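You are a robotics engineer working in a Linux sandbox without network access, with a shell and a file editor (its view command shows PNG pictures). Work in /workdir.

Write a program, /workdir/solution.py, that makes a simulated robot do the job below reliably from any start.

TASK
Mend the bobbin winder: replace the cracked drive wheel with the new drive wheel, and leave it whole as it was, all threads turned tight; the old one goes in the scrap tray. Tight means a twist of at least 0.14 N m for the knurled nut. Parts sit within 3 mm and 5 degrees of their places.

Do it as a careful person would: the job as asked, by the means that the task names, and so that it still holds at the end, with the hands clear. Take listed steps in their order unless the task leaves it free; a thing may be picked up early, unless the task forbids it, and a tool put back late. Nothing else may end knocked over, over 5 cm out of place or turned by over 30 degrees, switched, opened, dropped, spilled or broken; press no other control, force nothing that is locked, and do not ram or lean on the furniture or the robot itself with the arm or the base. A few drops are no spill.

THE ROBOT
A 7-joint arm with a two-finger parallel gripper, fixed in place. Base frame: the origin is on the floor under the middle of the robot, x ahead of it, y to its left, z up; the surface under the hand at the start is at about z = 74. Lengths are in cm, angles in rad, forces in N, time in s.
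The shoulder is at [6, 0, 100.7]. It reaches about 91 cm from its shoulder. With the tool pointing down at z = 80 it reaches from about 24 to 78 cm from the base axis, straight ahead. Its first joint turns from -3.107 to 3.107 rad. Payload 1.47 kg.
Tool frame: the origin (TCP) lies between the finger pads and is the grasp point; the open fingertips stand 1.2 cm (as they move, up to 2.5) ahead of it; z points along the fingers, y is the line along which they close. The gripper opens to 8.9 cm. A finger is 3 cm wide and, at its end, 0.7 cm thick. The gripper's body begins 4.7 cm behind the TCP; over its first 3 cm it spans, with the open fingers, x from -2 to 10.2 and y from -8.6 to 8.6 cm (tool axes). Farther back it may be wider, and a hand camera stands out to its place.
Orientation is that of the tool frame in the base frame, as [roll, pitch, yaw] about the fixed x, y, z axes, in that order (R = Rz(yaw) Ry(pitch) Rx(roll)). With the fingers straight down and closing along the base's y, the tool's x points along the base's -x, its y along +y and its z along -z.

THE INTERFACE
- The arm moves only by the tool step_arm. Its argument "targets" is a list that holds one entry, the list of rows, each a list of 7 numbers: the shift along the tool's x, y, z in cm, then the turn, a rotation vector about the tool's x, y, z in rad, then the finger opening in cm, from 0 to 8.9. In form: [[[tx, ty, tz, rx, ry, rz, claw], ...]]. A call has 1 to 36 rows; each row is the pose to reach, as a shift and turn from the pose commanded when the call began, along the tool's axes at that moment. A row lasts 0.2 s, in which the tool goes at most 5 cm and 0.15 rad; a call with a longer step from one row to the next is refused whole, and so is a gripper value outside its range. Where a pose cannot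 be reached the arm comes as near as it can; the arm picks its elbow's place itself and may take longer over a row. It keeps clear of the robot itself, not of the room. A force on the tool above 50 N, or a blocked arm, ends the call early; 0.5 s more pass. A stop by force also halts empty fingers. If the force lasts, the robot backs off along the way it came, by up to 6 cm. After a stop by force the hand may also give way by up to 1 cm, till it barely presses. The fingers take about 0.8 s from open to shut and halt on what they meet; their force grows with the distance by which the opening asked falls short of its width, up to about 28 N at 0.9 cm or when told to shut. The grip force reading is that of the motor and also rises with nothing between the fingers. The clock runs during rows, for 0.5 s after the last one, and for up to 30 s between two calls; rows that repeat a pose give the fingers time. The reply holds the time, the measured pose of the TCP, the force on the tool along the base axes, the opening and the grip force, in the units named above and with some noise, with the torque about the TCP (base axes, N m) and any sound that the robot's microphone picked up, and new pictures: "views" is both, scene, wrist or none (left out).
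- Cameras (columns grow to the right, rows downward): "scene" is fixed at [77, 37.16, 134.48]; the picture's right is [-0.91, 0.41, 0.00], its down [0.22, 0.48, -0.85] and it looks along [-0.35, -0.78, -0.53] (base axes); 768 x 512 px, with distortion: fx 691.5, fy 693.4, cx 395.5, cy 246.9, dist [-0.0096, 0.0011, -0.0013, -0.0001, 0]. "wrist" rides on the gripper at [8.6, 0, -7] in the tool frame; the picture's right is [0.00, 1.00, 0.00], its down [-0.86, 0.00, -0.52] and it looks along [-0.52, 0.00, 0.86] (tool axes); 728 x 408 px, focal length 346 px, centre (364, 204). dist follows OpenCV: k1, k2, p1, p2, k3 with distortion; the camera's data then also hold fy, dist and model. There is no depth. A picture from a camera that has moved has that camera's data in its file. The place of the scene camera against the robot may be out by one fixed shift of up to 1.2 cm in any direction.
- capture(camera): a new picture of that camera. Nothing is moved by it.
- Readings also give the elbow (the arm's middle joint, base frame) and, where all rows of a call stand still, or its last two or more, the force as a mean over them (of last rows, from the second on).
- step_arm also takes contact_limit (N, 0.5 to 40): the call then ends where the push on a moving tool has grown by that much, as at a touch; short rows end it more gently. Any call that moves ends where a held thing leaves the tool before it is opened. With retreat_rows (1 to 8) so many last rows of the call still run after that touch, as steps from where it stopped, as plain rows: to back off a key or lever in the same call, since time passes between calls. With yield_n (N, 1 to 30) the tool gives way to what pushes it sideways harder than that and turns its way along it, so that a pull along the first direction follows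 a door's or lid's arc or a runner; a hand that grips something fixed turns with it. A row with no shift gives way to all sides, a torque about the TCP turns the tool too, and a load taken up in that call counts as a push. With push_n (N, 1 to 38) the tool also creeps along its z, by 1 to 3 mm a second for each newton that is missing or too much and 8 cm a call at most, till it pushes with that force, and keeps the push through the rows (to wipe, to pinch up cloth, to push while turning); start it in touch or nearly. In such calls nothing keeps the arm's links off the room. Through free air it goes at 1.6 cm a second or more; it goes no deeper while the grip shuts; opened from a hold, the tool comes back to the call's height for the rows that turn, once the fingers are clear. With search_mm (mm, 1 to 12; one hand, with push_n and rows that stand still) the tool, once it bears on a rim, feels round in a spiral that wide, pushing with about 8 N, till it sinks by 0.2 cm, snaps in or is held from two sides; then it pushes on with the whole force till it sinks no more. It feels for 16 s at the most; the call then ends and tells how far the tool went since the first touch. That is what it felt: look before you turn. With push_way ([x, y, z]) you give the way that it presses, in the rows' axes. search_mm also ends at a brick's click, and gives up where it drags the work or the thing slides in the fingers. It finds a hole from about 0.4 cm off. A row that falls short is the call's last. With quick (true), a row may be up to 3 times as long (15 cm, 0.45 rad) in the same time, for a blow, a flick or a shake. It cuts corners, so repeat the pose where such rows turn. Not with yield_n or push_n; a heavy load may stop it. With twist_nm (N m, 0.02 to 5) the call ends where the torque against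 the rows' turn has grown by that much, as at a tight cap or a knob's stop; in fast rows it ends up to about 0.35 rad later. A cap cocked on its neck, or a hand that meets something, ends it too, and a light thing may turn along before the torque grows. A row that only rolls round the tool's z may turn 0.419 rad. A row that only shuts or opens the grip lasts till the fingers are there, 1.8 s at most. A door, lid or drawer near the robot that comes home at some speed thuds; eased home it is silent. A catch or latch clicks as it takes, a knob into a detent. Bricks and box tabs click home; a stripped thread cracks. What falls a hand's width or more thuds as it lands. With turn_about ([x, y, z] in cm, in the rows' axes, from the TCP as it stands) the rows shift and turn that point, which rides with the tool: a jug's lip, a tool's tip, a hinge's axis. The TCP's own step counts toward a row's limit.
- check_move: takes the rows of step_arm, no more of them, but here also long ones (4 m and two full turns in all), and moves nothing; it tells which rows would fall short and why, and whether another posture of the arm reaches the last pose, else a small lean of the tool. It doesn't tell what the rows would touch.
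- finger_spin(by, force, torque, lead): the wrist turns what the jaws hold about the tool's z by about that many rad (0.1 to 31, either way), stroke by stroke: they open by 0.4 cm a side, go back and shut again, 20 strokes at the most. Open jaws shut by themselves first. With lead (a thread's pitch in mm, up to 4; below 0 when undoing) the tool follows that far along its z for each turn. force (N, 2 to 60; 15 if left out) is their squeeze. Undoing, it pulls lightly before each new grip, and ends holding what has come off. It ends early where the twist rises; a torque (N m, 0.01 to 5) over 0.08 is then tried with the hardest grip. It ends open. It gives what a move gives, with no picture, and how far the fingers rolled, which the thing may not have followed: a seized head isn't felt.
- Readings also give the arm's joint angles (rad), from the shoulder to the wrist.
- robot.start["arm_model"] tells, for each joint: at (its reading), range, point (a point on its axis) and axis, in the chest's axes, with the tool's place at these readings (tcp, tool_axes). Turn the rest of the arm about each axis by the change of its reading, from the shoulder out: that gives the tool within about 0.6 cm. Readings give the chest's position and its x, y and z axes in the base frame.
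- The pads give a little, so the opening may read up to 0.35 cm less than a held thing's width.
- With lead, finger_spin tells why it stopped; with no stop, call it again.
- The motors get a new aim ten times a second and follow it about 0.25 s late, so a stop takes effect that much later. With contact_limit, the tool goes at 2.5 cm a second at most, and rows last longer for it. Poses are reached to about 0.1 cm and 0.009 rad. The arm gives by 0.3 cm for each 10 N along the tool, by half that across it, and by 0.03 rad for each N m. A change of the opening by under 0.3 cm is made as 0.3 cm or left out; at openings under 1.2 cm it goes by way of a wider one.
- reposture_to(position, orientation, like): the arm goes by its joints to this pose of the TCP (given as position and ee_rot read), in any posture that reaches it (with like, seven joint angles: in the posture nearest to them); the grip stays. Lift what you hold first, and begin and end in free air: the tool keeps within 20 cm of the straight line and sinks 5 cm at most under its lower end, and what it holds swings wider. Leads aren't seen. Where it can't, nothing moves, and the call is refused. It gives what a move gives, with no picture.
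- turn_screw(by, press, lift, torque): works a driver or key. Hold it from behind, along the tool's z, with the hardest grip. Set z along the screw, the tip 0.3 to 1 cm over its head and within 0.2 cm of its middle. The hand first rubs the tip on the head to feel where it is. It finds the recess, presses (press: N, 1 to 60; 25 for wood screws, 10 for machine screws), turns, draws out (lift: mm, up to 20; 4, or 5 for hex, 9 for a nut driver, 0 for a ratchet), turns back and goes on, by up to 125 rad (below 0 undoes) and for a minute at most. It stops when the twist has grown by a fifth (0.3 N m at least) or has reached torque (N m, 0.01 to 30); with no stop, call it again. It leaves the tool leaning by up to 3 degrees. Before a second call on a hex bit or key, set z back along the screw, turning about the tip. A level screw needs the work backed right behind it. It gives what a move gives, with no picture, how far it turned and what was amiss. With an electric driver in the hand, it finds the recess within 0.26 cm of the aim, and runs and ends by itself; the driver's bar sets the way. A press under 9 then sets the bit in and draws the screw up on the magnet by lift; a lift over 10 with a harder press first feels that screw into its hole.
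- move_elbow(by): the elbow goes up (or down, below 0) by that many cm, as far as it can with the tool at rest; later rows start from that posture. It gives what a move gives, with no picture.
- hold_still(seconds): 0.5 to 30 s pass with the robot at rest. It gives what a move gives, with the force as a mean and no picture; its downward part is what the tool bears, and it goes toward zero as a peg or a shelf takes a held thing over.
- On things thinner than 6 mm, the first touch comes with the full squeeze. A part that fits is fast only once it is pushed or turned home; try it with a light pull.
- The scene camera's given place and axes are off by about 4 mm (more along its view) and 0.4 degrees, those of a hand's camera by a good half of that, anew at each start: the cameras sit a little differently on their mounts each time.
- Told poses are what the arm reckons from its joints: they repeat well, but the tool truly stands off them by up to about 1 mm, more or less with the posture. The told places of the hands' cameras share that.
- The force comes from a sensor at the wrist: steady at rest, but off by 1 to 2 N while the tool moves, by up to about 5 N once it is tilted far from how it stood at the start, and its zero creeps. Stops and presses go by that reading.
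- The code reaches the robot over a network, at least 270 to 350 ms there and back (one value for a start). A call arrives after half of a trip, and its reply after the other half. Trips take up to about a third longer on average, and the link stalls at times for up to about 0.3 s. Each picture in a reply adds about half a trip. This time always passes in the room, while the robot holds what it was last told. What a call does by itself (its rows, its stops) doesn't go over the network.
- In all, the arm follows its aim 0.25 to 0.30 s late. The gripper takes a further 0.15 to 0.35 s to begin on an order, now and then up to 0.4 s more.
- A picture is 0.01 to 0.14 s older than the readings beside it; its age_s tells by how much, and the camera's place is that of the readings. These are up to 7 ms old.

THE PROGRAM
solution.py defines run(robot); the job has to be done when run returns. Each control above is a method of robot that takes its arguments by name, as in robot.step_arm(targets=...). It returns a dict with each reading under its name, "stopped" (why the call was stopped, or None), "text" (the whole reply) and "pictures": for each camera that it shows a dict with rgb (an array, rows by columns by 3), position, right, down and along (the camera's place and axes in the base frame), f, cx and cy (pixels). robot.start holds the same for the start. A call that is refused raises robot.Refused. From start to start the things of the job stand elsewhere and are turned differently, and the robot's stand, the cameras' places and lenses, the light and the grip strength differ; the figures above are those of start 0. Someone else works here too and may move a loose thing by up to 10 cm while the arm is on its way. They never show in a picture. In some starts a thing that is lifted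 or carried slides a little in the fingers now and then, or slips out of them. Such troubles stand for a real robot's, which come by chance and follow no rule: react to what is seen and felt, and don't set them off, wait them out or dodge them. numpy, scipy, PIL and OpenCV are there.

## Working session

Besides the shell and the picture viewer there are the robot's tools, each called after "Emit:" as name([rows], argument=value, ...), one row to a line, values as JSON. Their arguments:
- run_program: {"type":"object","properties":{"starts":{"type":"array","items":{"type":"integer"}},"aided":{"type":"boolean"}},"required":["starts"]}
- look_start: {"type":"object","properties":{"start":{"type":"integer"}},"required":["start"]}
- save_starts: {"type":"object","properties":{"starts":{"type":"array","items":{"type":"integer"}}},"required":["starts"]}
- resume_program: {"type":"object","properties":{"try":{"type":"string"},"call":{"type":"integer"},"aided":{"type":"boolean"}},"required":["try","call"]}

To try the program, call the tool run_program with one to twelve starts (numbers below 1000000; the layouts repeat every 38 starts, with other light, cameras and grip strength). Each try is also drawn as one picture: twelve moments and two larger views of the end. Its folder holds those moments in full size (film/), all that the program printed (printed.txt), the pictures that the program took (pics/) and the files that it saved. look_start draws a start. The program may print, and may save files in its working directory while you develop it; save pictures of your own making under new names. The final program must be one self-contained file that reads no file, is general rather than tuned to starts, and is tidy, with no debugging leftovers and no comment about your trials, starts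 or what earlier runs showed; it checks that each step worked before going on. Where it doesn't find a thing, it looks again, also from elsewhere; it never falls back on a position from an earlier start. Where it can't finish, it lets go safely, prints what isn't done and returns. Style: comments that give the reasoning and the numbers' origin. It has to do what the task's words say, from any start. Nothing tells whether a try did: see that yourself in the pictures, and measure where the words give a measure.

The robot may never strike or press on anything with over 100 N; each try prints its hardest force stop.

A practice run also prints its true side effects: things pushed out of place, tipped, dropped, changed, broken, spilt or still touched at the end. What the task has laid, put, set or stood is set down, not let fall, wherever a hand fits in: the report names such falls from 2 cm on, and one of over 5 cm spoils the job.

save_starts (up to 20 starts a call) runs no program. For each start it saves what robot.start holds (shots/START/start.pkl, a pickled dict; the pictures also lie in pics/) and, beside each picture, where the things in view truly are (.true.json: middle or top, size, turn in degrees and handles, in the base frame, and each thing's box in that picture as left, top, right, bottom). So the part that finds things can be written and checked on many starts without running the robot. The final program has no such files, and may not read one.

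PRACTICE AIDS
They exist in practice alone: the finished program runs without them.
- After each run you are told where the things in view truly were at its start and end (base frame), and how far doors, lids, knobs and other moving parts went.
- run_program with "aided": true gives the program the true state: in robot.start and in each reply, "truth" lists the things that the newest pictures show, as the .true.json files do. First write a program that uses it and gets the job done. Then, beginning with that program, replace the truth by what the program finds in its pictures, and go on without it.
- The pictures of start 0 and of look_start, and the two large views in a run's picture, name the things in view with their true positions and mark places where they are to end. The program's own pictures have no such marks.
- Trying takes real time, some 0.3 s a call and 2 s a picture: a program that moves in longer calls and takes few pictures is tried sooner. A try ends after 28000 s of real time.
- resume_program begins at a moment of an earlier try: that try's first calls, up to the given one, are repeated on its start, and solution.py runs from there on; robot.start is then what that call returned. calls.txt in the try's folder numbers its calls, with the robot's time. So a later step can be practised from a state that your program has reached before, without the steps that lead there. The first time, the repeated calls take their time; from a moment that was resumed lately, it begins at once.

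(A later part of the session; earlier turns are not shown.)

```bash
cd /workdir && awk '$1>=112 && $1<=140' runs/031_start155/log.txt | cut -c1-230 | head -50; awk '$1>=118 && $1<=132' runs/031_start155/joints.txt | cut -c1-160; grep -h MOVED runs/031*/log.txt
```

```text
115  337.7     sightings new [ 49.88 -28.53  80.35   0.  ] q0.96 [ 49.85 -28.55  80.4   -0.  ] q0.88   true [ 49.9 -28.6  80.2] tilt 0
115  337.7   find = new   true [ 49.9 -28.6  80.2] tilt 0
115  337.7 retry fit_nut
115  337.7   fetch_nut
115  337.7     find knurled upended toppled
115  337.7       clear_view = 3.92
118  342.3       sightings knurled   true [ 40.7 -27.7  74.3] tilt 90
118  342.3       sightings upended   true [ 40.7 -27.7  74.3] tilt 90
118  342.3       sightings toppled [ 40.81 -27.61  74.04   2.7 ] q0.83   true [ 40.7  -27.7   73.95] tilt 90
118  342.3     find = toppled   true [ 40.7 -27.7  74.3] tilt 90
118  342.3     pick toppled
118  342.3       roomiest = grip(495,0.9,3.1)
118  342.3       clear_view = 8.64
118  342.3       locate toppled 8.64 4.30
123  351.3         measure shape = [ 40.84 -27.85  73.69   2.67] q0.80
125  355.7         measure shape = [ 40.78 -27.75  73.86   2.69] q0.75
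125  355.7       roomiest = grip(495,0.9,3.1)
127  358.4   PRINT Setback: the place is out of reach.
127  358.4   free_hand
128  360.1   fetch_nut
128  360.1     find knurled upended toppled
128  360.1       clear_view = 3.92
133  368.1       sightings knurled   true [ 40.7 -27.7  74.3] tilt 90
133  368.1       sightings upended   true [ 40.7 -27.7  74.3] tilt 90
133  368.1       sightings toppled [ 40.82 -27.58  74.04   2.71] q0.74   true [ 40.7  -27.7   73.95] tilt 90
133  368.1     find = toppled   true [ 40.7 -27.7  74.3] tilt 90
133  368.1     pick toppled
133  368.1       roomiest = grip(495,0.9,3.1)
133  368.1       clear_view = 8.64
133  368.1       locate toppled 8.64 4.30
138  377.0         measure shape = [ 40.83 -27.8   73.75   2.68] q0.87
140  381.4         measure shape = [ 40.78 -27.75  73.83   2.71] q0.78
140  381.4       roomiest = grip(495,0.9,3.1)
119 step_arm [40.8, -27.59, 90.01] yaw 135 J [-0.61 -0.   -0.06  2.24  0.    0.9  -3.03] elbow [10.11, -3.2, 130.01]
120 step_arm [40.81, -27.59, 90.01] yaw 135 J [-0.61 -0.   -0.06  2.24  0.    0.9  -3.02] elbow [10.11, -3.2, 130.01]
121 step_arm [40.79, -27.65, 89.05] yaw 135 J [-0.61  0.02 -0.06  2.26  0.    0.87 -3.02] elbow [10.47, -3.51, 129.91]
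122 step_arm [40.75, -27.68, 89.06] yaw 135 J [-0.61  0.01 -0.06  2.26  0.    0.87 -3.03] elbow [10.47, -3.51, 129.91]
124 step_arm [40.81, -27.85, 81.62] yaw 135 J [-0.71  0.17  0.04  2.32 -0.01  0.66 -3.02] elbow [13.69, -6.41, 128.69]
126 step_arm [40.77, -27.79, 81.56] yaw 135 J [-0.71  0.15  0.04  2.35 -0.01  0.61 -3.02] elbow [13.38, -6.09, 128.9]
127 step_arm [39.57, -26.56, 79.74] yaw 135 J [-0.71  0.17  0.04  2.38 -0.01  0.62 -3.02] elbow [13.89, -6.48, 128.7]
128 step_arm [39.53, -26.48, 89.12] yaw 135 J [-0.7  -0.04  0.04  2.32 -0.    0.87 -3.02] elbow [9.31, -2.51, 130.2]
129 step_arm [39.61, -26.54, 90.13] yaw 135 J [-0.7  -0.05  0.04  2.3  -0.    0.9  -3.02] elbow [8.99, -2.3, 130.19]
130 step_arm [39.57, -26.56, 90.14] yaw 224 J [-0.74 -0.05  0.07  2.3   0.    0.9   1.7 ] elbow [8.91, -2.2, 130.2]
131 step_arm [40.87, -27.82, 90.12] yaw 225 J [-0.74  0.    0.07  2.24 -0.    0.9   1.69] elbow [10.21, -3.31, 130.0]
132 step_arm [40.85, -27.82, 90.11] yaw 225 J [-0.74  0.    0.07  2.24 -0.    0.9   1.69] elbow [10.21, -3.31, 130.0]
```

```bash
cd /workdir && grep -h -i "reach\|short" runs/0*/log.txt | grep -v "PRINT" | cut -c1-330 | sed -E 's/^ *[0-9]+ +[0-9.]+ +//' | head -12; echo; grep -l "out of reach" runs/0*/log.txt; awk '$1>=139 && $1<=146' runs/031_start155/joints.txt | cut -c1-160; grep -h -o "stopped in row.*" runs/0*/log.txt | sed -E 's/[0-9]+/N/g' | cut -c1-110 | sort | uniq -c | sort -rn | head
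```

```text
   !! 263.5 ['out of reach, approached as far as the arm can: row 5 (row 5: the arm is stretched; short by 0.5 cm and 0.0 rad)'] None [ 71.4 -27.4  89.9] 6.49
> step_arm [43.06, -44.15, 92.08] w 4.4 F [-0.1, 0.1, -1.0] Tz -0.01  out of reach, approached as far as the arm can: row 6 (row 6: joint 1 at its end (1 is at the shoulder); short by 1.0 cm and 0.0 rad)
> step_arm [43.2, -44.1, 93.11] w 4.4 F [-0.1, -0.2, -0.4] Tz -0.02  out of reach, approached as far as the arm can: row 1 (row 1: joint 1 at its end (1 is at the shoulder); short by 2.0 cm and 0.0 rad)
> step_arm [43.26, -43.98, 94.21] w 4.4 F [0.0, 0.1, -0.6] Tz -0.02  out of reach, approached as far as the arm can: row 1 (row 1: joint 1 at its end (1 is at the shoulder); short by 1.7 cm and 0.0 rad)
Traceback (most recent call last):   File "solution.py", line 554, in retry     return step()   File "solution.py", line 905, in scrap_old_wheel     self.hover_over_tray()     ~~~~~~~~~~~~~~~~~~~~^^   File "solution.py", line 1016, in g     try: r = f(*a, **k)              ~^^^^^^^^^   File "solution.py", line 740, in
> step_arm [42.86, -44.29, 92.1] w 4.4 F [0.0, -0.3, -0.7] Tz -0.02  out of reach, approached as far as the arm can: row 6 (row 6: joint 1 at its end (1 is at the shoulder); short by 0.7 cm and 0.0 rad)
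> step_arm [42.88, -44.25, 93.06] w 4.4 F [0.1, 0.3, -0.6] Tz -0.02  out of reach, approached as far as the arm can: row 1 (row 1: joint 1 at its end (1 is at the shoulder); short by 2.0 cm and 0.0 rad)
> step_arm [42.97, -44.2, 94.01] w 4.4 F [0.0, -0.1, -0.4] Tz -0.01  out of reach, approached as far as the arm can: row 1 (row 1: joint 1 at its end (1 is at the shoulder); short by 1.9 cm and 0.0 rad)
Traceback (most recent call last):   File "solution.py", line 554, in retry     return step()   File "solution.py", line 905, in scrap_old_wheel     self.hover_over_tray()     ~~~~~~~~~~~~~~~~~~~~^^   File "solution.py", line 1017, in g     try: r = f(*a, **k)              ~^^^^^^^^^   File "solution.py", line 740, in
> step_arm [54.78, -39.82, 109.92] w 8.88 F [0.2, 0.0, 0.0] Tz 0.0  out of reach, approached as far as the arm can: row 5 (row 5: the arm is stretched; short by 2.8 cm and 0.0 rad)
> step_arm [54.84, -39.71, 109.94] w 8.88 F [0.1, -0.2, 0.6] Tz 0.01  out of reach, approached as far as the arm can: row 5 (row 5: the arm is stretched; short by 2.6 cm and 0.0 rad)
> step_arm [54.73, -39.77, 109.92] w 8.88 F [0.2, -0.2, 0.1] Tz 0.0  out of reach, approached as far as the arm can: row 5 (row 5: the arm is stretched; short by 2.8 cm and 0.0 rad)

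runs/010_start72/log.txt
runs/011_start40/log.txt
runs/012_start40/log.txt
runs/014_start102/log.txt
runs/014_start103/log.txt
runs/014_start104/log.txt
runs/014_start105/log.txt
runs/014_start106/log.txt
runs/014_start107/log.txt
runs/014_start109/log.txt
runs/014_start47/log.txt
runs/014_start7/log.txt
runs/014_start74/log.txt
runs/015_start101/log.txt
runs/015_start110/log.txt
runs/015_start111/log.txt
runs/015_start112/log.txt
runs/015_start113/log.txt
runs/015_start114/log.txt
runs/017_start109/log.txt
runs/017_start114/log.txt
runs/018_start114/log.txt
runs/018_start119/log.txt
runs/018_start120/log.txt
runs/018_start121/log.txt
runs/018_start122/log.txt
runs/018_start123/log.txt
runs/018_start124/log.txt
runs/018_start125/log.txt
runs/019_start101/log.txt
runs/019_start110/log.txt
runs/019_start127/log.txt
runs/019_start129/log.txt
runs/019_start131/log.txt
runs/020_start101/log.txt
runs/020_start132/log.txt
runs/020_start133/log.txt
runs/020_start134/log.txt
runs/020_start135/log.txt
runs/020_start136/log.txt
runs/020_start138/log.txt
runs/020_start139/log.txt
runs/020_start140/log.txt
runs/020_start141/log.txt
runs/021_start132/log.txt
runs/021_start136/log.txt
runs/021_start138/log.txt
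runs/021_start141/log.txt
runs/022_start123/log.txt
runs/022_start136/log.txt
runs/022_start138/log.txt
runs/022_start141/log.txt
runs/022_start143/log.txt
runs/022_start144/log.txt
runs/022_start145/log.txt
runs/023_start136/log.txt
runs/023_start141/log.txt
runs/023_start148/log.txt
runs/023_start149/log.txt
runs/023_start150/log.txt
runs/023_start151/log.txt
runs/023_start152/log.txt
runs/023_start153/log.txt
runs/027_start212/log.txt
runs/027_start215/log.txt
runs/030_start136/log.txt
runs/030_start141/log.txt
runs/030_start151/log.txt
runs/030_start214/log.txt
runs/030_start224/log.txt
runs/030_start247/log.txt
runs/031_start154/log.txt
runs/031_start155/log.txt
runs/031_start159/log.txt
runs/031_start160/log.txt
runs/031_start161/log.txt
139 step_arm [40.83, -27.74, 81.73] yaw 135 J [-0.65  0.16 -0.02  2.33  0.    0.65 -3.02] elbow [13.81, -6.01, 128.8]
141 step_arm [40.21, -27.12, 80.81] yaw 135 J [-0.65  0.16 -0.02  2.37  0.    0.62 -3.02] elbow [13.7, -6.0, 128.8]
142 step_arm [40.2, -27.13, 76.86] yaw 135 J [-0.65  0.26 -0.02  2.38  0.01  0.5  -3.02] elbow [16.0, -7.69, 127.7]
143 step_arm [40.19, -27.13, 76.88] yaw 135 J [-0.65  0.26 -0.02  2.38  0.01  0.5  -3.02] elbow [15.89, -7.69, 127.71]
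144 step_arm [40.18, -27.12, 79.71] yaw 135 J [-0.65  0.18 -0.02  2.37  0.    0.58 -3.02] elbow [14.28, -6.42, 128.6]
145 step_arm [40.2, -27.19, 85.09] yaw 135 J [-0.65  0.06 -0.02  2.33 -0.    0.74 -3.02] elbow [11.59, -4.41, 129.61]
146 step_arm [40.62, -20.03, 85.03] yaw 135 J [-0.57 -0.05  0.04  2.47 -0.    0.72 -2.87] elbow [9.29, -1.89, 130.21]
    710 stopped in row N: touch by as much as was asked; the commanded pose now lies on the r
     48 stopped in row N: it sank and bears again, or is held from two sides; the commanded pose is now the measured o
     32 stopped in row N: the force on the tool 
     30 stopped in row N: the held thing left the tool; the commanded pose is now the measured one
     26 stopped in row N: the held thing left the tool; the commanded pose is now the measured one heard: thud
      6 stopped in row N: touch by as much as was asked; the commanded pose now lies on the ro
      4 stopped in row N: it sank and bears agai 
      1 stopped in row N: the held thing left the tool; the commanded pose is now the measured one [ N.N -N.N  N.N] N.
      1 stopped in row N: the held thing left the tool; the commanded pose is now the measured one [ N.  -N.N  N. ] N.
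```

```bash
cd /workdir && grep -H -i "out of reach" runs/02[2-9]*/log.txt runs/03*/log.txt | grep -v "place is" | sed -E 's/runs.//; s/.log.txt//; s/ w .*out of reach, approached as far as the arm can://; s/ +/ /g' | cut -c1-190 | grep -v "022_start136" | head -50; grep -H "place is out" runs/0[123]*/log.txt | cut -c1-120
```

```text
022_start123:151 404.1 > move_elbow [63.75, -21.69, 90.03] row 1
022_start123:252 582.0 > move_elbow [63.69, -21.61, 90.06] row 1
022_start123:279 633.4 > move_elbow [63.76, -21.73, 90.02] row 1
022_start138: 19 23.8 > move_elbow [46.44, -39.3, 89.05] row 1
022_start141: 19 24.5 > move_elbow [53.62, -39.11, 88.93] row 1
022_start143: 88 287.8 > move_elbow [53.36, -32.18, 90.13] row 1
022_start144: 16 24.7 > move_elbow [60.77, -31.92, 88.09] row 1
022_start144: 88 304.8 > move_elbow [64.6, -10.27, 90.05] row 1
022_start144:295 685.0 > move_elbow [63.91, -14.24, 90.04] row 1
022_start144:356 800.9 > move_elbow [64.47, -10.37, 90.07] row 1
022_start145:144 387.9 > move_elbow [60.35, -14.04, 90.02] row 1
022_start145:226 533.5 > move_elbow [62.71, -18.5, 89.96] row 1
023_start136: 19 26.9 > move_elbow [49.91, -35.61, 89.04] row 1
023_start136:145 390.5 > move_elbow [36.31, -24.15, 89.95] row 1
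023_start141: 19 25.8 > move_elbow [53.47, -39.24, 88.94] row 1
023_start148: 19 30.8 > move_elbow [60.15, -32.14, 88.96] row 1
023_start149: 19 24.0 > move_elbow [56.52, -28.87, 89.0] row 1
023_start150: 16 23.1 > move_elbow [56.71, -35.77, 88.01] row 1
023_start151: 16 25.1 > move_elbow [49.82, -35.81, 87.99] row 1
023_start152: 16 21.9 > move_elbow [50.07, -28.61, 88.07] row 1
023_start153:146 409.3 > move_elbow [44.81, -30.14, 90.03] row 1
027_start212: 63 246.6 > move_elbow [35.99, -23.99, 90.09] row 1
027_start215: 16 22.0 > move_elbow [49.81, -28.93, 88.06] row 1
027_start215: 53 229.5 > move_elbow [40.63, -13.23, 90.06] row 1
030_start136: 19 26.1 > move_elbow [49.92, -35.65, 89.07] row 1
030_start136: 62 237.3 > move_elbow [36.19, -24.2, 89.99] row 1
030_start136: 66 242.4 > move_elbow [36.22, -24.32, 90.01] row 1
030_start136: 70 249.4 > move_elbow [49.9, -35.57, 90.11] row 1
030_start141: 19 23.8 > move_elbow [53.68, -39.11, 88.99] row 1
030_start151: 16 24.1 > move_elbow [49.74, -35.88, 87.94] row 1
030_start214: 19 27.6 > move_elbow [46.5, -39.09, 88.98] row 1
030_start224: 19 26.1 > move_elbow [60.28, -32.27, 88.95] row 1
030_start224: 92 290.5 > move_elbow [42.64, -48.43, 90.08] row 1
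030_start247: 16 21.2 > move_elbow [60.82, -24.88, 87.9] row 1
031_start154: 79 267.3 > move_elbow [49.64, -28.5, 86.79] row 1
031_start154: 94 294.3 > move_elbow [36.22, -26.56, 90.1] row 1
031_start154:126 347.3 > move_elbow [36.24, -26.52, 90.08] row 1
031_start154:138 366.3 > move_elbow [36.47, -26.57, 81.04] row 1
031_start154:146 380.2 > move_elbow [36.23, -26.52, 90.06] row 1
031_start154:151 386.2 > move_elbow [36.27, -26.63, 90.16] row 1
031_start154:156 393.7 > move_elbow [53.38, -32.25, 90.1] row 1
031_start154:292 629.4 > move_elbow [36.19, -26.59, 90.03] row 1
031_start154:296 634.3 > move_elbow [36.21, -26.5, 90.15] row 1
031_start154:308 653.8 > move_elbow [36.98, -26.29, 84.9] row 1
031_start155: 16 26.6 > move_elbow [49.88, -28.45, 88.0] row 1
031_start155:156 412.1 > move_elbow [41.08, -13.01, 90.11] row 1
031_start159: 16 22.4 > move_elbow [49.84, -28.66, 87.98] row 1
031_start159:143 373.4 > move_elbow [40.64, -13.16, 90.04] row 1
031_start159:223 509.5 > move_elbow [40.77, -13.19, 90.09] row 1
031_start159:252 558.4 > move_elbow [40.64, -13.2, 90.07] row 1
runs/011_start40/log.txt: 73  263.9   PRINT Trying again: the place is out of reach.
runs/011_start40/log.txt: 75  266.1 Traceback (most recent call last):   File "solution.py", line 554, in retry     retu
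runs/012_start40/log.txt: 73  265.5   PRINT Trying again: the place is out of reach.
runs/012_start40/log.txt: 75  267.8 Traceback (most recent call last):   File "solution.py", line 554, in retry     retu
runs/014_start102/log.txt:  6    9.8   PRINT Trying again: the place is out of reach.
runs/014_start102/log.txt: 14   20.8   PRINT Trying again: the place is out of reach.
runs/014_start102/log.txt: 22   31.4   PRINT Trying again: the place is out of reach.
runs/014_start102/log.txt: 30   42.1   PRINT Trying again: the place is out of reach.
runs/014_start102/log.txt: 38   52.9   PRINT Trying again: the place is out of reach.
runs/014_start102/log.txt: 42   57.8 PRINT Stopped, as the place is out of reach. Not done: finding the winder, taking t
runs/014_start104/log.txt:  6    7.7   PRINT Trying again: the place is out of reach.
runs/014_start104/log.txt: 14   18.1   PRINT Trying again: the place is out of reach.
runs/014_start104/log.txt: 22   28.2   PRINT Trying again: the place is out of reach.
runs/014_start104/log.txt: 30   38.9   PRINT Trying again: the place is out of reach.
runs/014_start104/log.txt: 38   49.2   PRINT Trying again: the place is out of reach.
runs/014_start104/log.txt: 42   54.0 PRINT Stopped, as the place is out of reach. Not done: finding the winder, taking t
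runs/014_start105/log.txt:195  484.8   PRINT Trying again: the place is out of reach.
runs/014_start105/log.txt:199  490.5   PRINT Trying again: the place is out of reach.
runs/014_start105/log.txt:202  494.1   PRINT Trying again: the place is out of reach.
runs/014_start105/log.txt:206  499.4 PRINT Stopped, as the place is out of reach. Not done: tightening the nut.
runs/014_start47/log.txt:  6   10.2   PRINT Trying again: the place is out of reach.
runs/014_start47/log.txt: 14   22.6   PRINT Trying again: the place is out of reach.
runs/014_start47/log.txt: 22   36.0   PRINT Trying again: the place is out of reach.
runs/014_start47/log.txt: 30   47.1   PRINT Trying again: the place is out of reach.
runs/014_start47/log.txt: 38   59.2   PRINT Trying again: the place is out of reach.
runs/014_start47/log.txt: 42   65.0 PRINT Stopped, as the place is out of reach. Not done: finding the winder, taking th
runs/015_start101/log.txt:118  356.0   PRINT Trying again: the place is out of reach.
runs/015_start110/log.txt: 93  297.2   PRINT Trying again: the place is out of reach.
runs/015_start110/log.txt: 95  299.5   PRINT Trying again: the place is out of reach.
runs/015_start110/log.txt: 97  302.0   PRINT Trying again: the place is out of reach.
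runs/018_start123/log.txt: 77  273.5   PRINT Setback: the place is out of reach.
runs/018_start123/log.txt: 79  275.8     PRINT While clearing the hand: the place is out of reach.
runs/018_start123/log.txt: 81  277.9     PRINT While clearing the hand: the place is out of reach.
runs/018_start123/log.txt: 83  280.2     PRINT While clearing the hand: the place is out of reach.
runs/018_start123/log.txt: 85  282.4   PRINT Setback: the place is out of reach.
runs/031_start155/log.txt:127  358.4   PRINT Setback: the place is out of reach.
```

```bash
cd /workdir; wc -l dev/main.py; cat dev/main.py | sed -n 1,450p
```

```text
1301 dev/main.py
"""Mend the bobbin winder: swap its cracked drive wheel for the new one.

The nut is spun off and set aside, the cracked wheel is laid in the scrap
tray, the new wheel is slid onto the stud and the nut is spun back on, tight.
Every part is looked for just before it is needed and every step is checked by
sight or touch, so a part that was moved or has slipped is simply fetched anew.

Lengths are in cm and angles in rad. A pose is (x, y, z, heading) in the base
frame. Sizes and colours of the things were measured in wrist pictures.
"""
from collections import namedtuple
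from contextlib import suppress

import cv2
import numpy as np
from scipy.optimize import least_squares
from scipy.spatial.transform import Rotation

UP = np.array([0.0, 0.0, 1.0])
TRIES = 10                  # attempts at any one step

# ------------------------------------------------------------------ the things

NEAR, WHOLE, FAR = 1, 0, -1


class Standing(namedtuple('Standing', 'rims solids')):
    """Level circles that show as edges, and upright cylinders that may hide them.

    A rim is (x, z, radius, side), a solid (x, bottom, top, radius). Of a
    cylinder's outline the camera sees the near half of the lower rim and the
    far half of the upper one; the rims lie a chamfer off the faces.
    """

    @property
    def has_heading(self):
        return any(x for x, _, _, _ in self.rims)

    def outline(self, eye):
        """Points and tangents of the edges that are seen from `eye`."""
        points, tangents = [], []
        for x, z, radius, side in self.rims:
            rim = circle(x, 0, z, radius, int(24 + 24 * radius))
            outward = (rim - [x, 0, z]) / radius
            keep = side * np.sum(outward * (eye - rim), axis=1) >= 0
            for solid_x, bottom, top, solid_radius in self.solids:
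                if top > z + 0.3 and not (solid_x == x and bottom < z):
                    climb = (np.linspace(max(bottom, z), top, 6) - z) / (eye[2] - z)
                    sight_lines = rim[:, None] + climb[:, None] * (eye - rim)[:, None]
                    keep &= apart(sight_lines, [solid_x, 0]).min(axis=1) > solid_radius + 0.1
            points.append(rim[keep])
            tangents.append(np.cross(UP, outward[keep]))
        return np.vstack(points), np.vstack(tangents)


class Lying(namedtuple('Lying', 'radius length')):
    """A cylinder on its side, along x."""

    has_heading = True

    def outline(self, eye):
        """Half of each rim (the far half, if that end's face is in sight) and the two flanks."""
        axis, middle = level(0), self.radius * UP
        outward = np.roll(circle(0, 0, 0, 1, 54), 1, axis=1)
        facing = outward @ (eye - middle) > self.radius
        points, tangents = [], []
        for end in (-1, 1):
            arc = outward[facing != (end * eye[0] > self.length / 2)]
            points.append(middle + end * self.length / 2 * axis + self.radius * arc)
            tangents.append(np.cross(axis, arc))
        run = np.linspace(-0.4, 0.4, 11)[:, None] * self.length * axis
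        for flank in outward[facing != np.roll(facing, 1)]:
            points.append(middle + self.radius * flank + run)
            tangents.append(np.broadcast_to(axis, run.shape))
        return np.vstack(points), np.vstack(tangents)


def stack(*layers):
    """One standing shape from (shape, height) pairs."""
    return Standing(tuple((x, z + h, r, side) for s, h in layers for x, z, r, side in s.rims),
                    tuple((x, lo + h, hi + h, r) for s, h in layers for x, lo, hi, r in s.solids))


# Loose parts have their origin in the middle of the underside.
WHEEL_SHAPE = Standing(((0, 1.4, 1.51, WHOLE), (0, 1.18, 2.18, FAR), (0, 0.18, 2.18, NEAR)),
                       ((0, 0, 1.4, 2.2),))
NUT_SHAPE = Standing(((0, 1.82, 1.12, NEAR), (0, 1.69, 1.19, FAR), (0, 0.08, 1.27, NEAR)),
                     ((0, 0, 1.8, 1.27),))
UPENDED_SHAPE = Standing(((0, 1.8, 1.26, WHOLE), (0, 1.8, 0.33, WHOLE), (0, 0.2, 1.23, NEAR)),
                         NUT_SHAPE.solids)

Part = namedtuple('Part', 'name shape width height')
NUT = Part('knurled nut', NUT_SHAPE, 2.5, 1.8)
UPENDED = Part('knurled nut', UPENDED_SHAPE, 2.5, 1.8)
TOPPLED = Part('knurled nut', Lying(1.24, 1.7), 2.5, 2.5)
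OLD = Part('cracked drive wheel', WHEEL_SHAPE, 4.4, 1.4)
NEW = Part('new drive wheel', WHEEL_SHAPE, 4.4, 1.4)
NUTS = (NUT, UPENDED, TOPPLED)      # the one cap nut: hole down, hole up or on its side
HOLE = 0.4                  # log brightness: its hole lies 1 under its face, a closed end 0.1 at most
DIAGONAL = 3.1              # its greatest width, lying down
PITCH = 0.1                 # of its thread, an M6
TIGHT = 0.25                # N m: well over the 0.14 asked, and under the 0.3 at which the pads slip

# The winder's origin is where its stud leaves the collar that the wheel sits
# on; its x runs through the bobbin spindle, which the wheel drives.
SEAT = 6.2                  # the collar's top over the table
STUD = 2.3                  # the stud's top over the collar
CASE_SIZE, CASE_MIDDLE, CASE_TOP = (20.0, 11.0), 5.0, 5.0
SPINDLE = Standing(((3.37, 1.1, 1.1, WHOLE),), ((3.37, -1.0, 1.1, 1.1), (3.37, 1.1, STUD, 0.32)))
COLLAR = Standing(((0, 0, 0.9, WHOLE),), ((0, 0, STUD, 0.32),))
BARE = stack((SPINDLE, 0), (COLLAR, 0))
WITH_WHEEL = stack((SPINDLE, 0), (WHEEL_SHAPE, 0))
COMPLETE = stack((WITH_WHEEL, 0), (NUT_SHAPE, OLD.height))
# What stands on the case (x, y, top over the collar, radius).
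POSTS = {'stud': (0, 0, STUD, 0.9), 'spindle': (3.37, 0, STUD, 1.1),
         'button': (7.0, -3.0, 0.5, 1.0), 'cone': (11.6, 1.2, 3.8, 1.3)}

TRAY_SIZE, TRAY_RIM, TRAY_FLOOR = (13.0, 10.0), 3.0, 0.4
BLOCK_RADIUS, BLOCK_TOP, PEG_SEAT = 4.2, 1.0, 2.1   # the new wheel's stand

# Heights of the TCP over the table.
LOW = 7.0                   # a held part passes over the tray and the new wheel's stand
TRAVEL = 15.0               # a held part passes 2 cm over the cone, the winder's highest point
OVERVIEW = 36.0             # the fingertips pass 7 cm over the leaflet's ridge


class Unfinished(Exception):
    """The job cannot be carried on."""


class Setback(Exception):
    """An attempt has failed, but the step may be tried again."""


class Balked(Setback):
    """The arm did not get where it was sent."""


def level(heading):
    return np.array([np.cos(heading), np.sin(heading), 0.0])


def place(points, pose):
    """From a thing's own frame to the base frame."""
    return np.asarray(points, float) @ Rotation.from_rotvec(pose[3] * UP).as_matrix().T + pose[:3]


def unplace(points, pose):
    return (np.asarray(points, float) - pose[:3]) @ Rotation.from_rotvec(pose[3] * UP).as_matrix()


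def circle(x, y, z, radius, count=24):
    angle = np.linspace(0, 2 * np.pi, count, endpoint=False)
    return np.c_[x + radius * np.cos(angle), y + radius * np.sin(angle), np.full(count, float(z))]


def rectangle(x, size, z):
    run, ends = np.linspace(-0.5, 0.5, 41), np.full(41, 0.5)
    xy = np.vstack([np.c_[run, ends], np.c_[run, -ends], np.c_[ends, run], np.c_[-ends, run]])
    return np.c_[xy * size + [x, 0], np.full(len(xy), float(z))]


def apart(a, b):
    """Distance as seen from above."""
    return np.linalg.norm(np.asarray(a)[..., :2] - np.asarray(b)[..., :2], axis=-1)


def wrapped(angle):
    return (angle + np.pi) % (2 * np.pi) - np.pi


# ---------------------------------------------------------------------- seeing

class View:
    """A picture with its camera, and its colours relative to the table's wood."""

    def __init__(self, picture, mount=np.zeros(6), fingers=()):
        left, _, right = np.linalg.svd(np.array([picture[k] for k in ('right', 'down', 'along')]).T)
        self.told = np.array(picture['position'], float), left @ right
        self.focal, self.centre = picture['f'], np.array([picture['cx'], picture['cy']])
        self.remount(mount)
        rgb = picture['rgb'].astype(np.float32)
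        self.size = np.array(rgb.shape[1::-1])
        self.fingers = self.filled(cv2.convexHull(self.project(f).astype(np.int32)) for f in fingers)
        # The square root evens out the grain between dark and bright places.
        self.tone = cv2.GaussianBlur(np.sqrt(rgb + 4), (0, 0), 0.8)
        # Log ratios do not change with brightness, and taking off the wood's
        # own (the prevailing warm colour) cancels the cast of lamp and camera.
        r, g, b = np.moveaxis(np.log(cv2.GaussianBlur(rgb, (0, 0), 1.2) + 3), 2, 0)
        colour = np.dstack([r - g, b - g, g])
        warm = (r - b > 0.25) & (r - g < 0.4) & (g > 3.6)
        self.colour = colour - np.median(colour[warm] if warm.any() else colour[0], axis=0)
        red, blue, light = np.moveaxis(self.colour, 2, 0)
        # Typical (red, blue, light): winder (-0.33, 0.14, 0.3), tray (0.4, 0.17, -0.1),
        # paper (-0.16, 0.14, 0.9), nut (-0.18, 0.2, -0.5). Below -1 colours get vague.
        self.wood = (abs(red) < 0.1) & (abs(blue) < 0.1) & (light > -1)
        self.teal = (red < -0.26) & (light > -0.9)
        shaded_wall = (red > 0.5) & (blue > -0.1)
        self.crimson = (red > 0.2) & (blue > 0.05) & (light > -1) | shaded_wall
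        self.paper = (red > -0.26) & (red < -0.08) & (blue > 0.05) & (light > 0.45)
        black = (red > -0.3) & (red < 0.1) & (blue > 0) & (light < -1.3)
        self.charcoal = (red > -0.27) & (red < -0.08) & (blue > 0.08) & (light < 0.1) | black

    def remount(self, mount):
        """Correct the told camera by a shift and a turn along its own axes."""
        eye, axes = self.told
        self.eye = eye + axes @ mount[:3]
        self.axes = axes @ Rotation.from_rotvec(mount[3:]).as_matrix()

    def project(self, points):
        seen = (points - self.eye) @ self.axes
        return seen[..., :2] / np.maximum(seen[..., 2:], 1e-3) * self.focal + self.centre

    def on_plane(self, pixels, z):
        rays = np.insert((pixels - self.centre) / self.focal, 2, 1.0, axis=-1) @ self.axes.T
        return self.eye + rays * (z - self.eye[2]) / np.minimum(rays[..., 2:], -1e-3)

    def shows(self, pixels, margin=3):
        inside = ((pixels >= margin) & (pixels < self.size - 1 - margin)).all(axis=-1)
        return inside & (self.sample(self.fingers, pixels) == 0)

    @staticmethod
    def sample(image, pixels):
        grid = pixels.reshape(-1, pixels.shape[-2], 2).astype(np.float32)
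        values = cv2.remap(image.astype(np.float32, copy=False), grid, None, cv2.INTER_LINEAR,
                           borderMode=cv2.BORDER_REPLICATE)
        return values.reshape(pixels.shape[:-1] + image.shape[2:])

    def contrast(self, pixels, normals):
        """Change of colour across the given pixels, along the given directions."""
        step = self.sample(self.tone, pixels + normals) - self.sample(self.tone, pixels - normals)
        return np.linalg.norm(step, axis=-1)

    def colour_at(self, points):
        return np.median(self.sample(self.colour, self.project(points)), axis=0)

    def patches(self, mask, z, least):
        """Convex outlines of the mask's patches of over `least` cm2 on the plane z."""
        clean = cv2.morphologyEx(mask.astype(np.uint8), cv2.MORPH_OPEN, np.ones((3, 3), np.uint8))
        for contour in cv2.findContours(clean, cv2.RETR_EXTERNAL, cv2.CHAIN_APPROX_SIMPLE)[0]:
            pixels = cv2.convexHull(contour)[:, 0]
            if cv2.contourArea(contour) > 200:
                points = self.on_plane(pixels, z)
                area = cv2.contourArea(points[:, :2].astype(np.float32))
                if area > least:
                    yield pixels, points, area

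    def filled(self, outlines):
        mask = np.zeros(self.size[::-1], np.uint8)
        for pixels in outlines:
            cv2.fillConvexPoly(mask, pixels, 1)
        return mask

    def leaflet(self, table):
        """Mask of the leaflet, with the drawings on it that look like the real things."""
        return self.filled(pixels for pixels, _, _ in self.patches(self.paper, table, 60))


def box_around(points):
    """Pose (x along the long side) and size of the tightest rectangle."""
    (x, y), size, degrees = cv2.minAreaRect(points[:, :2].astype(np.float32))
    heading = np.radians(degrees) + (np.pi / 2 if size[1] > size[0] else 0)
    return np.array([x, y, points[0, 2], heading]), np.array([max(size), min(size)])


def case_in(view, table):
    """The winder's case: the teal patch with wood around it (drawings have paper)."""
    best, best_score = None, 0
    for pixels, points, area in view.patches(view.teal, table + CASE_TOP, 40):
        inside = view.filled([pixels])
        around = cv2.dilate(inside, np.ones((21, 21), np.uint8)) > inside
        on_wood = view.wood[around].mean() if around.any() else 0
        score = on_wood * min(area, np.prod(CASE_SIZE))
        if on_wood > 0.25 and area < 3 * np.prod(CASE_SIZE) and score > best_score:
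            best, best_score = box_around(points)[0], score
    return best


def tray_in(view, table):
    """The tray's pose and whether all of it is in view, or (None, False)."""
    found = [patch for patch in view.patches(view.crimson, table + TRAY_RIM, 30)
             if patch[2] < 2 * np.prod(TRAY_SIZE)]
    if not found:
        return None, False
    pose, size = box_around(max(found, key=lambda patch: patch[2])[1])
    return pose - np.r_[TRAY_RIM * UP, 0], bool(np.all(abs(size - TRAY_SIZE) < 1.2))


def visible_rims(view, shape, pose):
    """Points of the shape's edges that the camera sees, their pixels and normals."""
    points, tangents = shape.outline(unplace(view.eye, pose))
    pixels = view.project(place(points, pose))
    along = view.project(place(points + 0.01 * tangents, pose)) - pixels
    normals = np.c_[-along[:, 1], along[:, 0]]
    return points, pixels, normals / (np.linalg.norm(normals, axis=1, keepdims=True) + 1e-9)


class Edges:
    """The strongest edges within `reach` pixels of where a shape's rims should be."""

    def __init__(self, view, shape, pose, reach):
        points, pixels, normals = visible_rims(view, shape, pose)
        steps = np.arange(-reach, reach + 0.01, 0.25)
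        profile = view.contrast(pixels[:, None] + steps[:, None] * normals[:, None], normals[:, None])
        peak, strength = profile.argmax(axis=1), profile.max(axis=1)
        crest = np.clip(profile - 0.7 * strength[:, None], 1e-9, None)
        offset = crest @ steps / crest.sum(axis=1)
        # The grain alone makes a contrast of up to about 0.5.
        shown = view.shows(pixels)
        good = shown & (strength > 0.5) & (peak > 0) & (peak < len(steps) - 1)
        # What the fingers hide is not held against a fit, up to a quarter of the rims.
        self.view, self.shape, self.count = view, shape, max(shown.sum(), 0.75 * len(points))
        self.points, self.normals = points[good], normals[good]
        self.pixels = (pixels + offset[:, None] * normals)[good]
        self.weights = np.minimum(strength[good] / 2, 1)

    def misses(self, pose):
        return np.sum((self.view.project(place(self.points, pose)) - self.pixels) * self.normals, axis=1)

    def agreement(self, pose):
        """The share of the rims that has an edge within a pixel."""
        return np.sum(abs(self.misses(pose)) < 1) / self.count


def robust_fit(residuals, start):
    """Least squares in which whatever is more than half a pixel off counts less."""
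    return least_squares(residuals, start, loss='soft_l1', f_scale=0.5, max_nfev=30).x


def fit_pose(edge_sets, start, height, leeway):
    """The pose that suits the edges best; z is drawn to `height`, known to `leeway`."""
    # Turning a round shape only takes its points off their tangents, which mimics a smaller one.
    swing = 0.1 if edge_sets[0].shape.has_heading else 0.001

    def residuals(pose):
        priors = (pose - [*start[:2], height, start[3]]) / [10, 10, leeway, swing]
        return np.concatenate([e.misses(pose) * e.weights for e in edge_sets] + [priors / 2])
    return robust_fit(residuals, start)


def fit_mount(edge_sets, start):
    """Pose of a shape and error of the camera's mount, from views at several turns of the hand.

    The mount's error turns with the hand while the shape stays, which tells
    the two apart, except in height: that of `start` has to be right. The error
    is known to be about 0.25 cm and 0.3 degrees.
    """
    prior, spread = np.r_[start, np.zeros(6)], [10, 10, 0.01, 0.1] + [0.25] * 3 + [0.005] * 3

    def residuals(guess):
        for edges in edge_sets:
            edges.view.remount(guess[4:])
        misses = [e.misses(guess[:4]) * e.weights for e in edge_sets]
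        return np.concatenate(misses + [(guess - prior) / spread / 2])
    result = robust_fit(residuals, prior)
    residuals(result)
    return result[:4], result[4:]


Sighting = namedtuple('Sighting', 'pose quality edges')
SURE = 0.6                  # true fits agree on 0.7 to 1 of their rims, chance ones on under 0.5


def best_of(sightings):
    return max(sightings, key=lambda seen: seen.quality, default=None)


def peaks(grid, score, window, least=-np.inf):
    """The grid's points that score highest within a window around them, the best first."""
    top = (score == cv2.dilate(score, np.ones((window, window), np.uint8))) & (score > least)
    return grid[top][np.argsort(-score[top])]


def measure(view, shape, guess, reach, leeway=0.3, ways=np.eye(3)[:2]):
    """Fit a shape that lies within `reach` of the guess along two ways (level, unless given)."""
    points, _, normals = visible_rims(view, shape, guess)
    pixel = np.linalg.norm(view.eye - guess[:3]) / view.focal
    step = max(pixel, 0.05)
    run = np.arange(-reach, reach + step, step)
    shifts = np.dstack(np.meshgrid(run, run)) @ ways
    pixels = view.project(place(points, guess) + shifts[:, :, None])
    # The root keeps a few strong edges from outvoting a complete outline.
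    fits = (np.sqrt(view.contrast(pixels, normals)) * view.shows(pixels)).mean(axis=-1)
    # Edges in the background can still make a false peak, so several are followed up.
    found = []
    for shift in peaks(shifts, fits, 5)[:4]:
        start = pose = guess + np.r_[shift, 0]
        for slack in (0.14, 0.1, 0.07):     # cm; well under the gap between two rims
            edges = Edges(view, shape, pose, max(1.5, round(slack / pixel)))
            pose = fit_pose([edges], pose, start[2], leeway)
        found.append(Sighting(pose, edges.agreement(pose), edges))
        if found[-1].quality > 0.9:
            break
    return best_of(found)


def shows_hole(view, part, pose):
    """Whether the middle of the nut's top (lying: its +x end) is darker than the rest of it."""
    def light(radius):
        ring = circle(0, 0, NUT.height / 2, radius)
        points = (np.roll(ring, 1, axis=1) if part is TOPPLED else ring) + part.height / 2 * UP
        return view.sample(view.colour, view.project(place(points, pose)))[:, 2]
    return np.median(light(0.75)) - light(0.15).min() > HOLE


def has_colours_of(part, view, pose):
    """The nut is dark and grey; wheels have a pale hub in an orange (new) or brown tyre."""
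    if part in NUTS:
        top = view.project(circle(*pose[:2], pose[2] + 1.6, 0.7))
        grey = view.sample(view.charcoal, top).mean() > 0.6
        return grey and (part is TOPPLED or shows_hole(view, part, pose) == (part is UPENDED))
    x, y, top = pose[:3] + part.height * UP
    _, hub_blue, hub_light = view.colour_at(circle(x, y, top, 0.85))
    tyre_red, tyre_blue, tyre_light = view.colour_at(circle(x, y, top, 1.85))
    return hub_blue + hub_light > tyre_blue + tyre_light + 0.25 and (tyre_red > 0.12) == (part is NEW)


def candidates(view, part, z, table):
    """Places on the plane z with a spot like the part, the likeliest first."""
    cell, height = 0.2, 1.4                 # a wheel's top, and well inside the nut however it lies
    run = np.arange(-40, 40, cell)
    middle = view.on_plane(view.centre, z + height)
    grid = middle + np.dstack([*np.meshgrid(run, run), np.zeros((len(run), len(run)))])
    pixels = view.project(grid)
    radius = np.hypot(*np.mgrid[-15:16, -15:16]) * cell
    if part in NUTS:
        image = view.charcoal
        inner, outer = radius < 1.2, (radius > 1.9) & (radius < 2.7)
    else:                                   # in blue light both tyres are dark, the hubs bright
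        image = view.colour[..., 1:].sum(axis=2)
        inner, outer = radius < 1.3, (radius > 1.6) & (radius < 2.1)
    score = cv2.filter2D(view.sample(image, pixels), -1, inner / inner.sum() - outer / outer.sum())
    score[~view.shows(pixels, 8) | (view.sample(view.leaflet(table), pixels) > 0)] = 0
    return peaks(grid, score, 15, 0.3 if part in NUTS else 0.15) - height * UP


def over_case(local):
    return np.all(abs(local[..., :2] - [CASE_MIDDLE, 0]) < np.divide(CASE_SIZE, 2), axis=-1)


def hidden_by_winder(view, point, winder):
    """Whether the camera sees the case, or one of the posts on it, where that point is."""
    line = unplace(np.linspace(point, view.eye, 150), winder)
    blocked = over_case(line) & (line[:, 2] < CASE_TOP - SEAT)
    for x, y, top, radius in POSTS.values():
        blocked |= (apart(line, [x, y]) < radius + 0.6) & (line[:, 2] < top)
    return blocked.any()


def sightings_of(part, view, winder, block):
```

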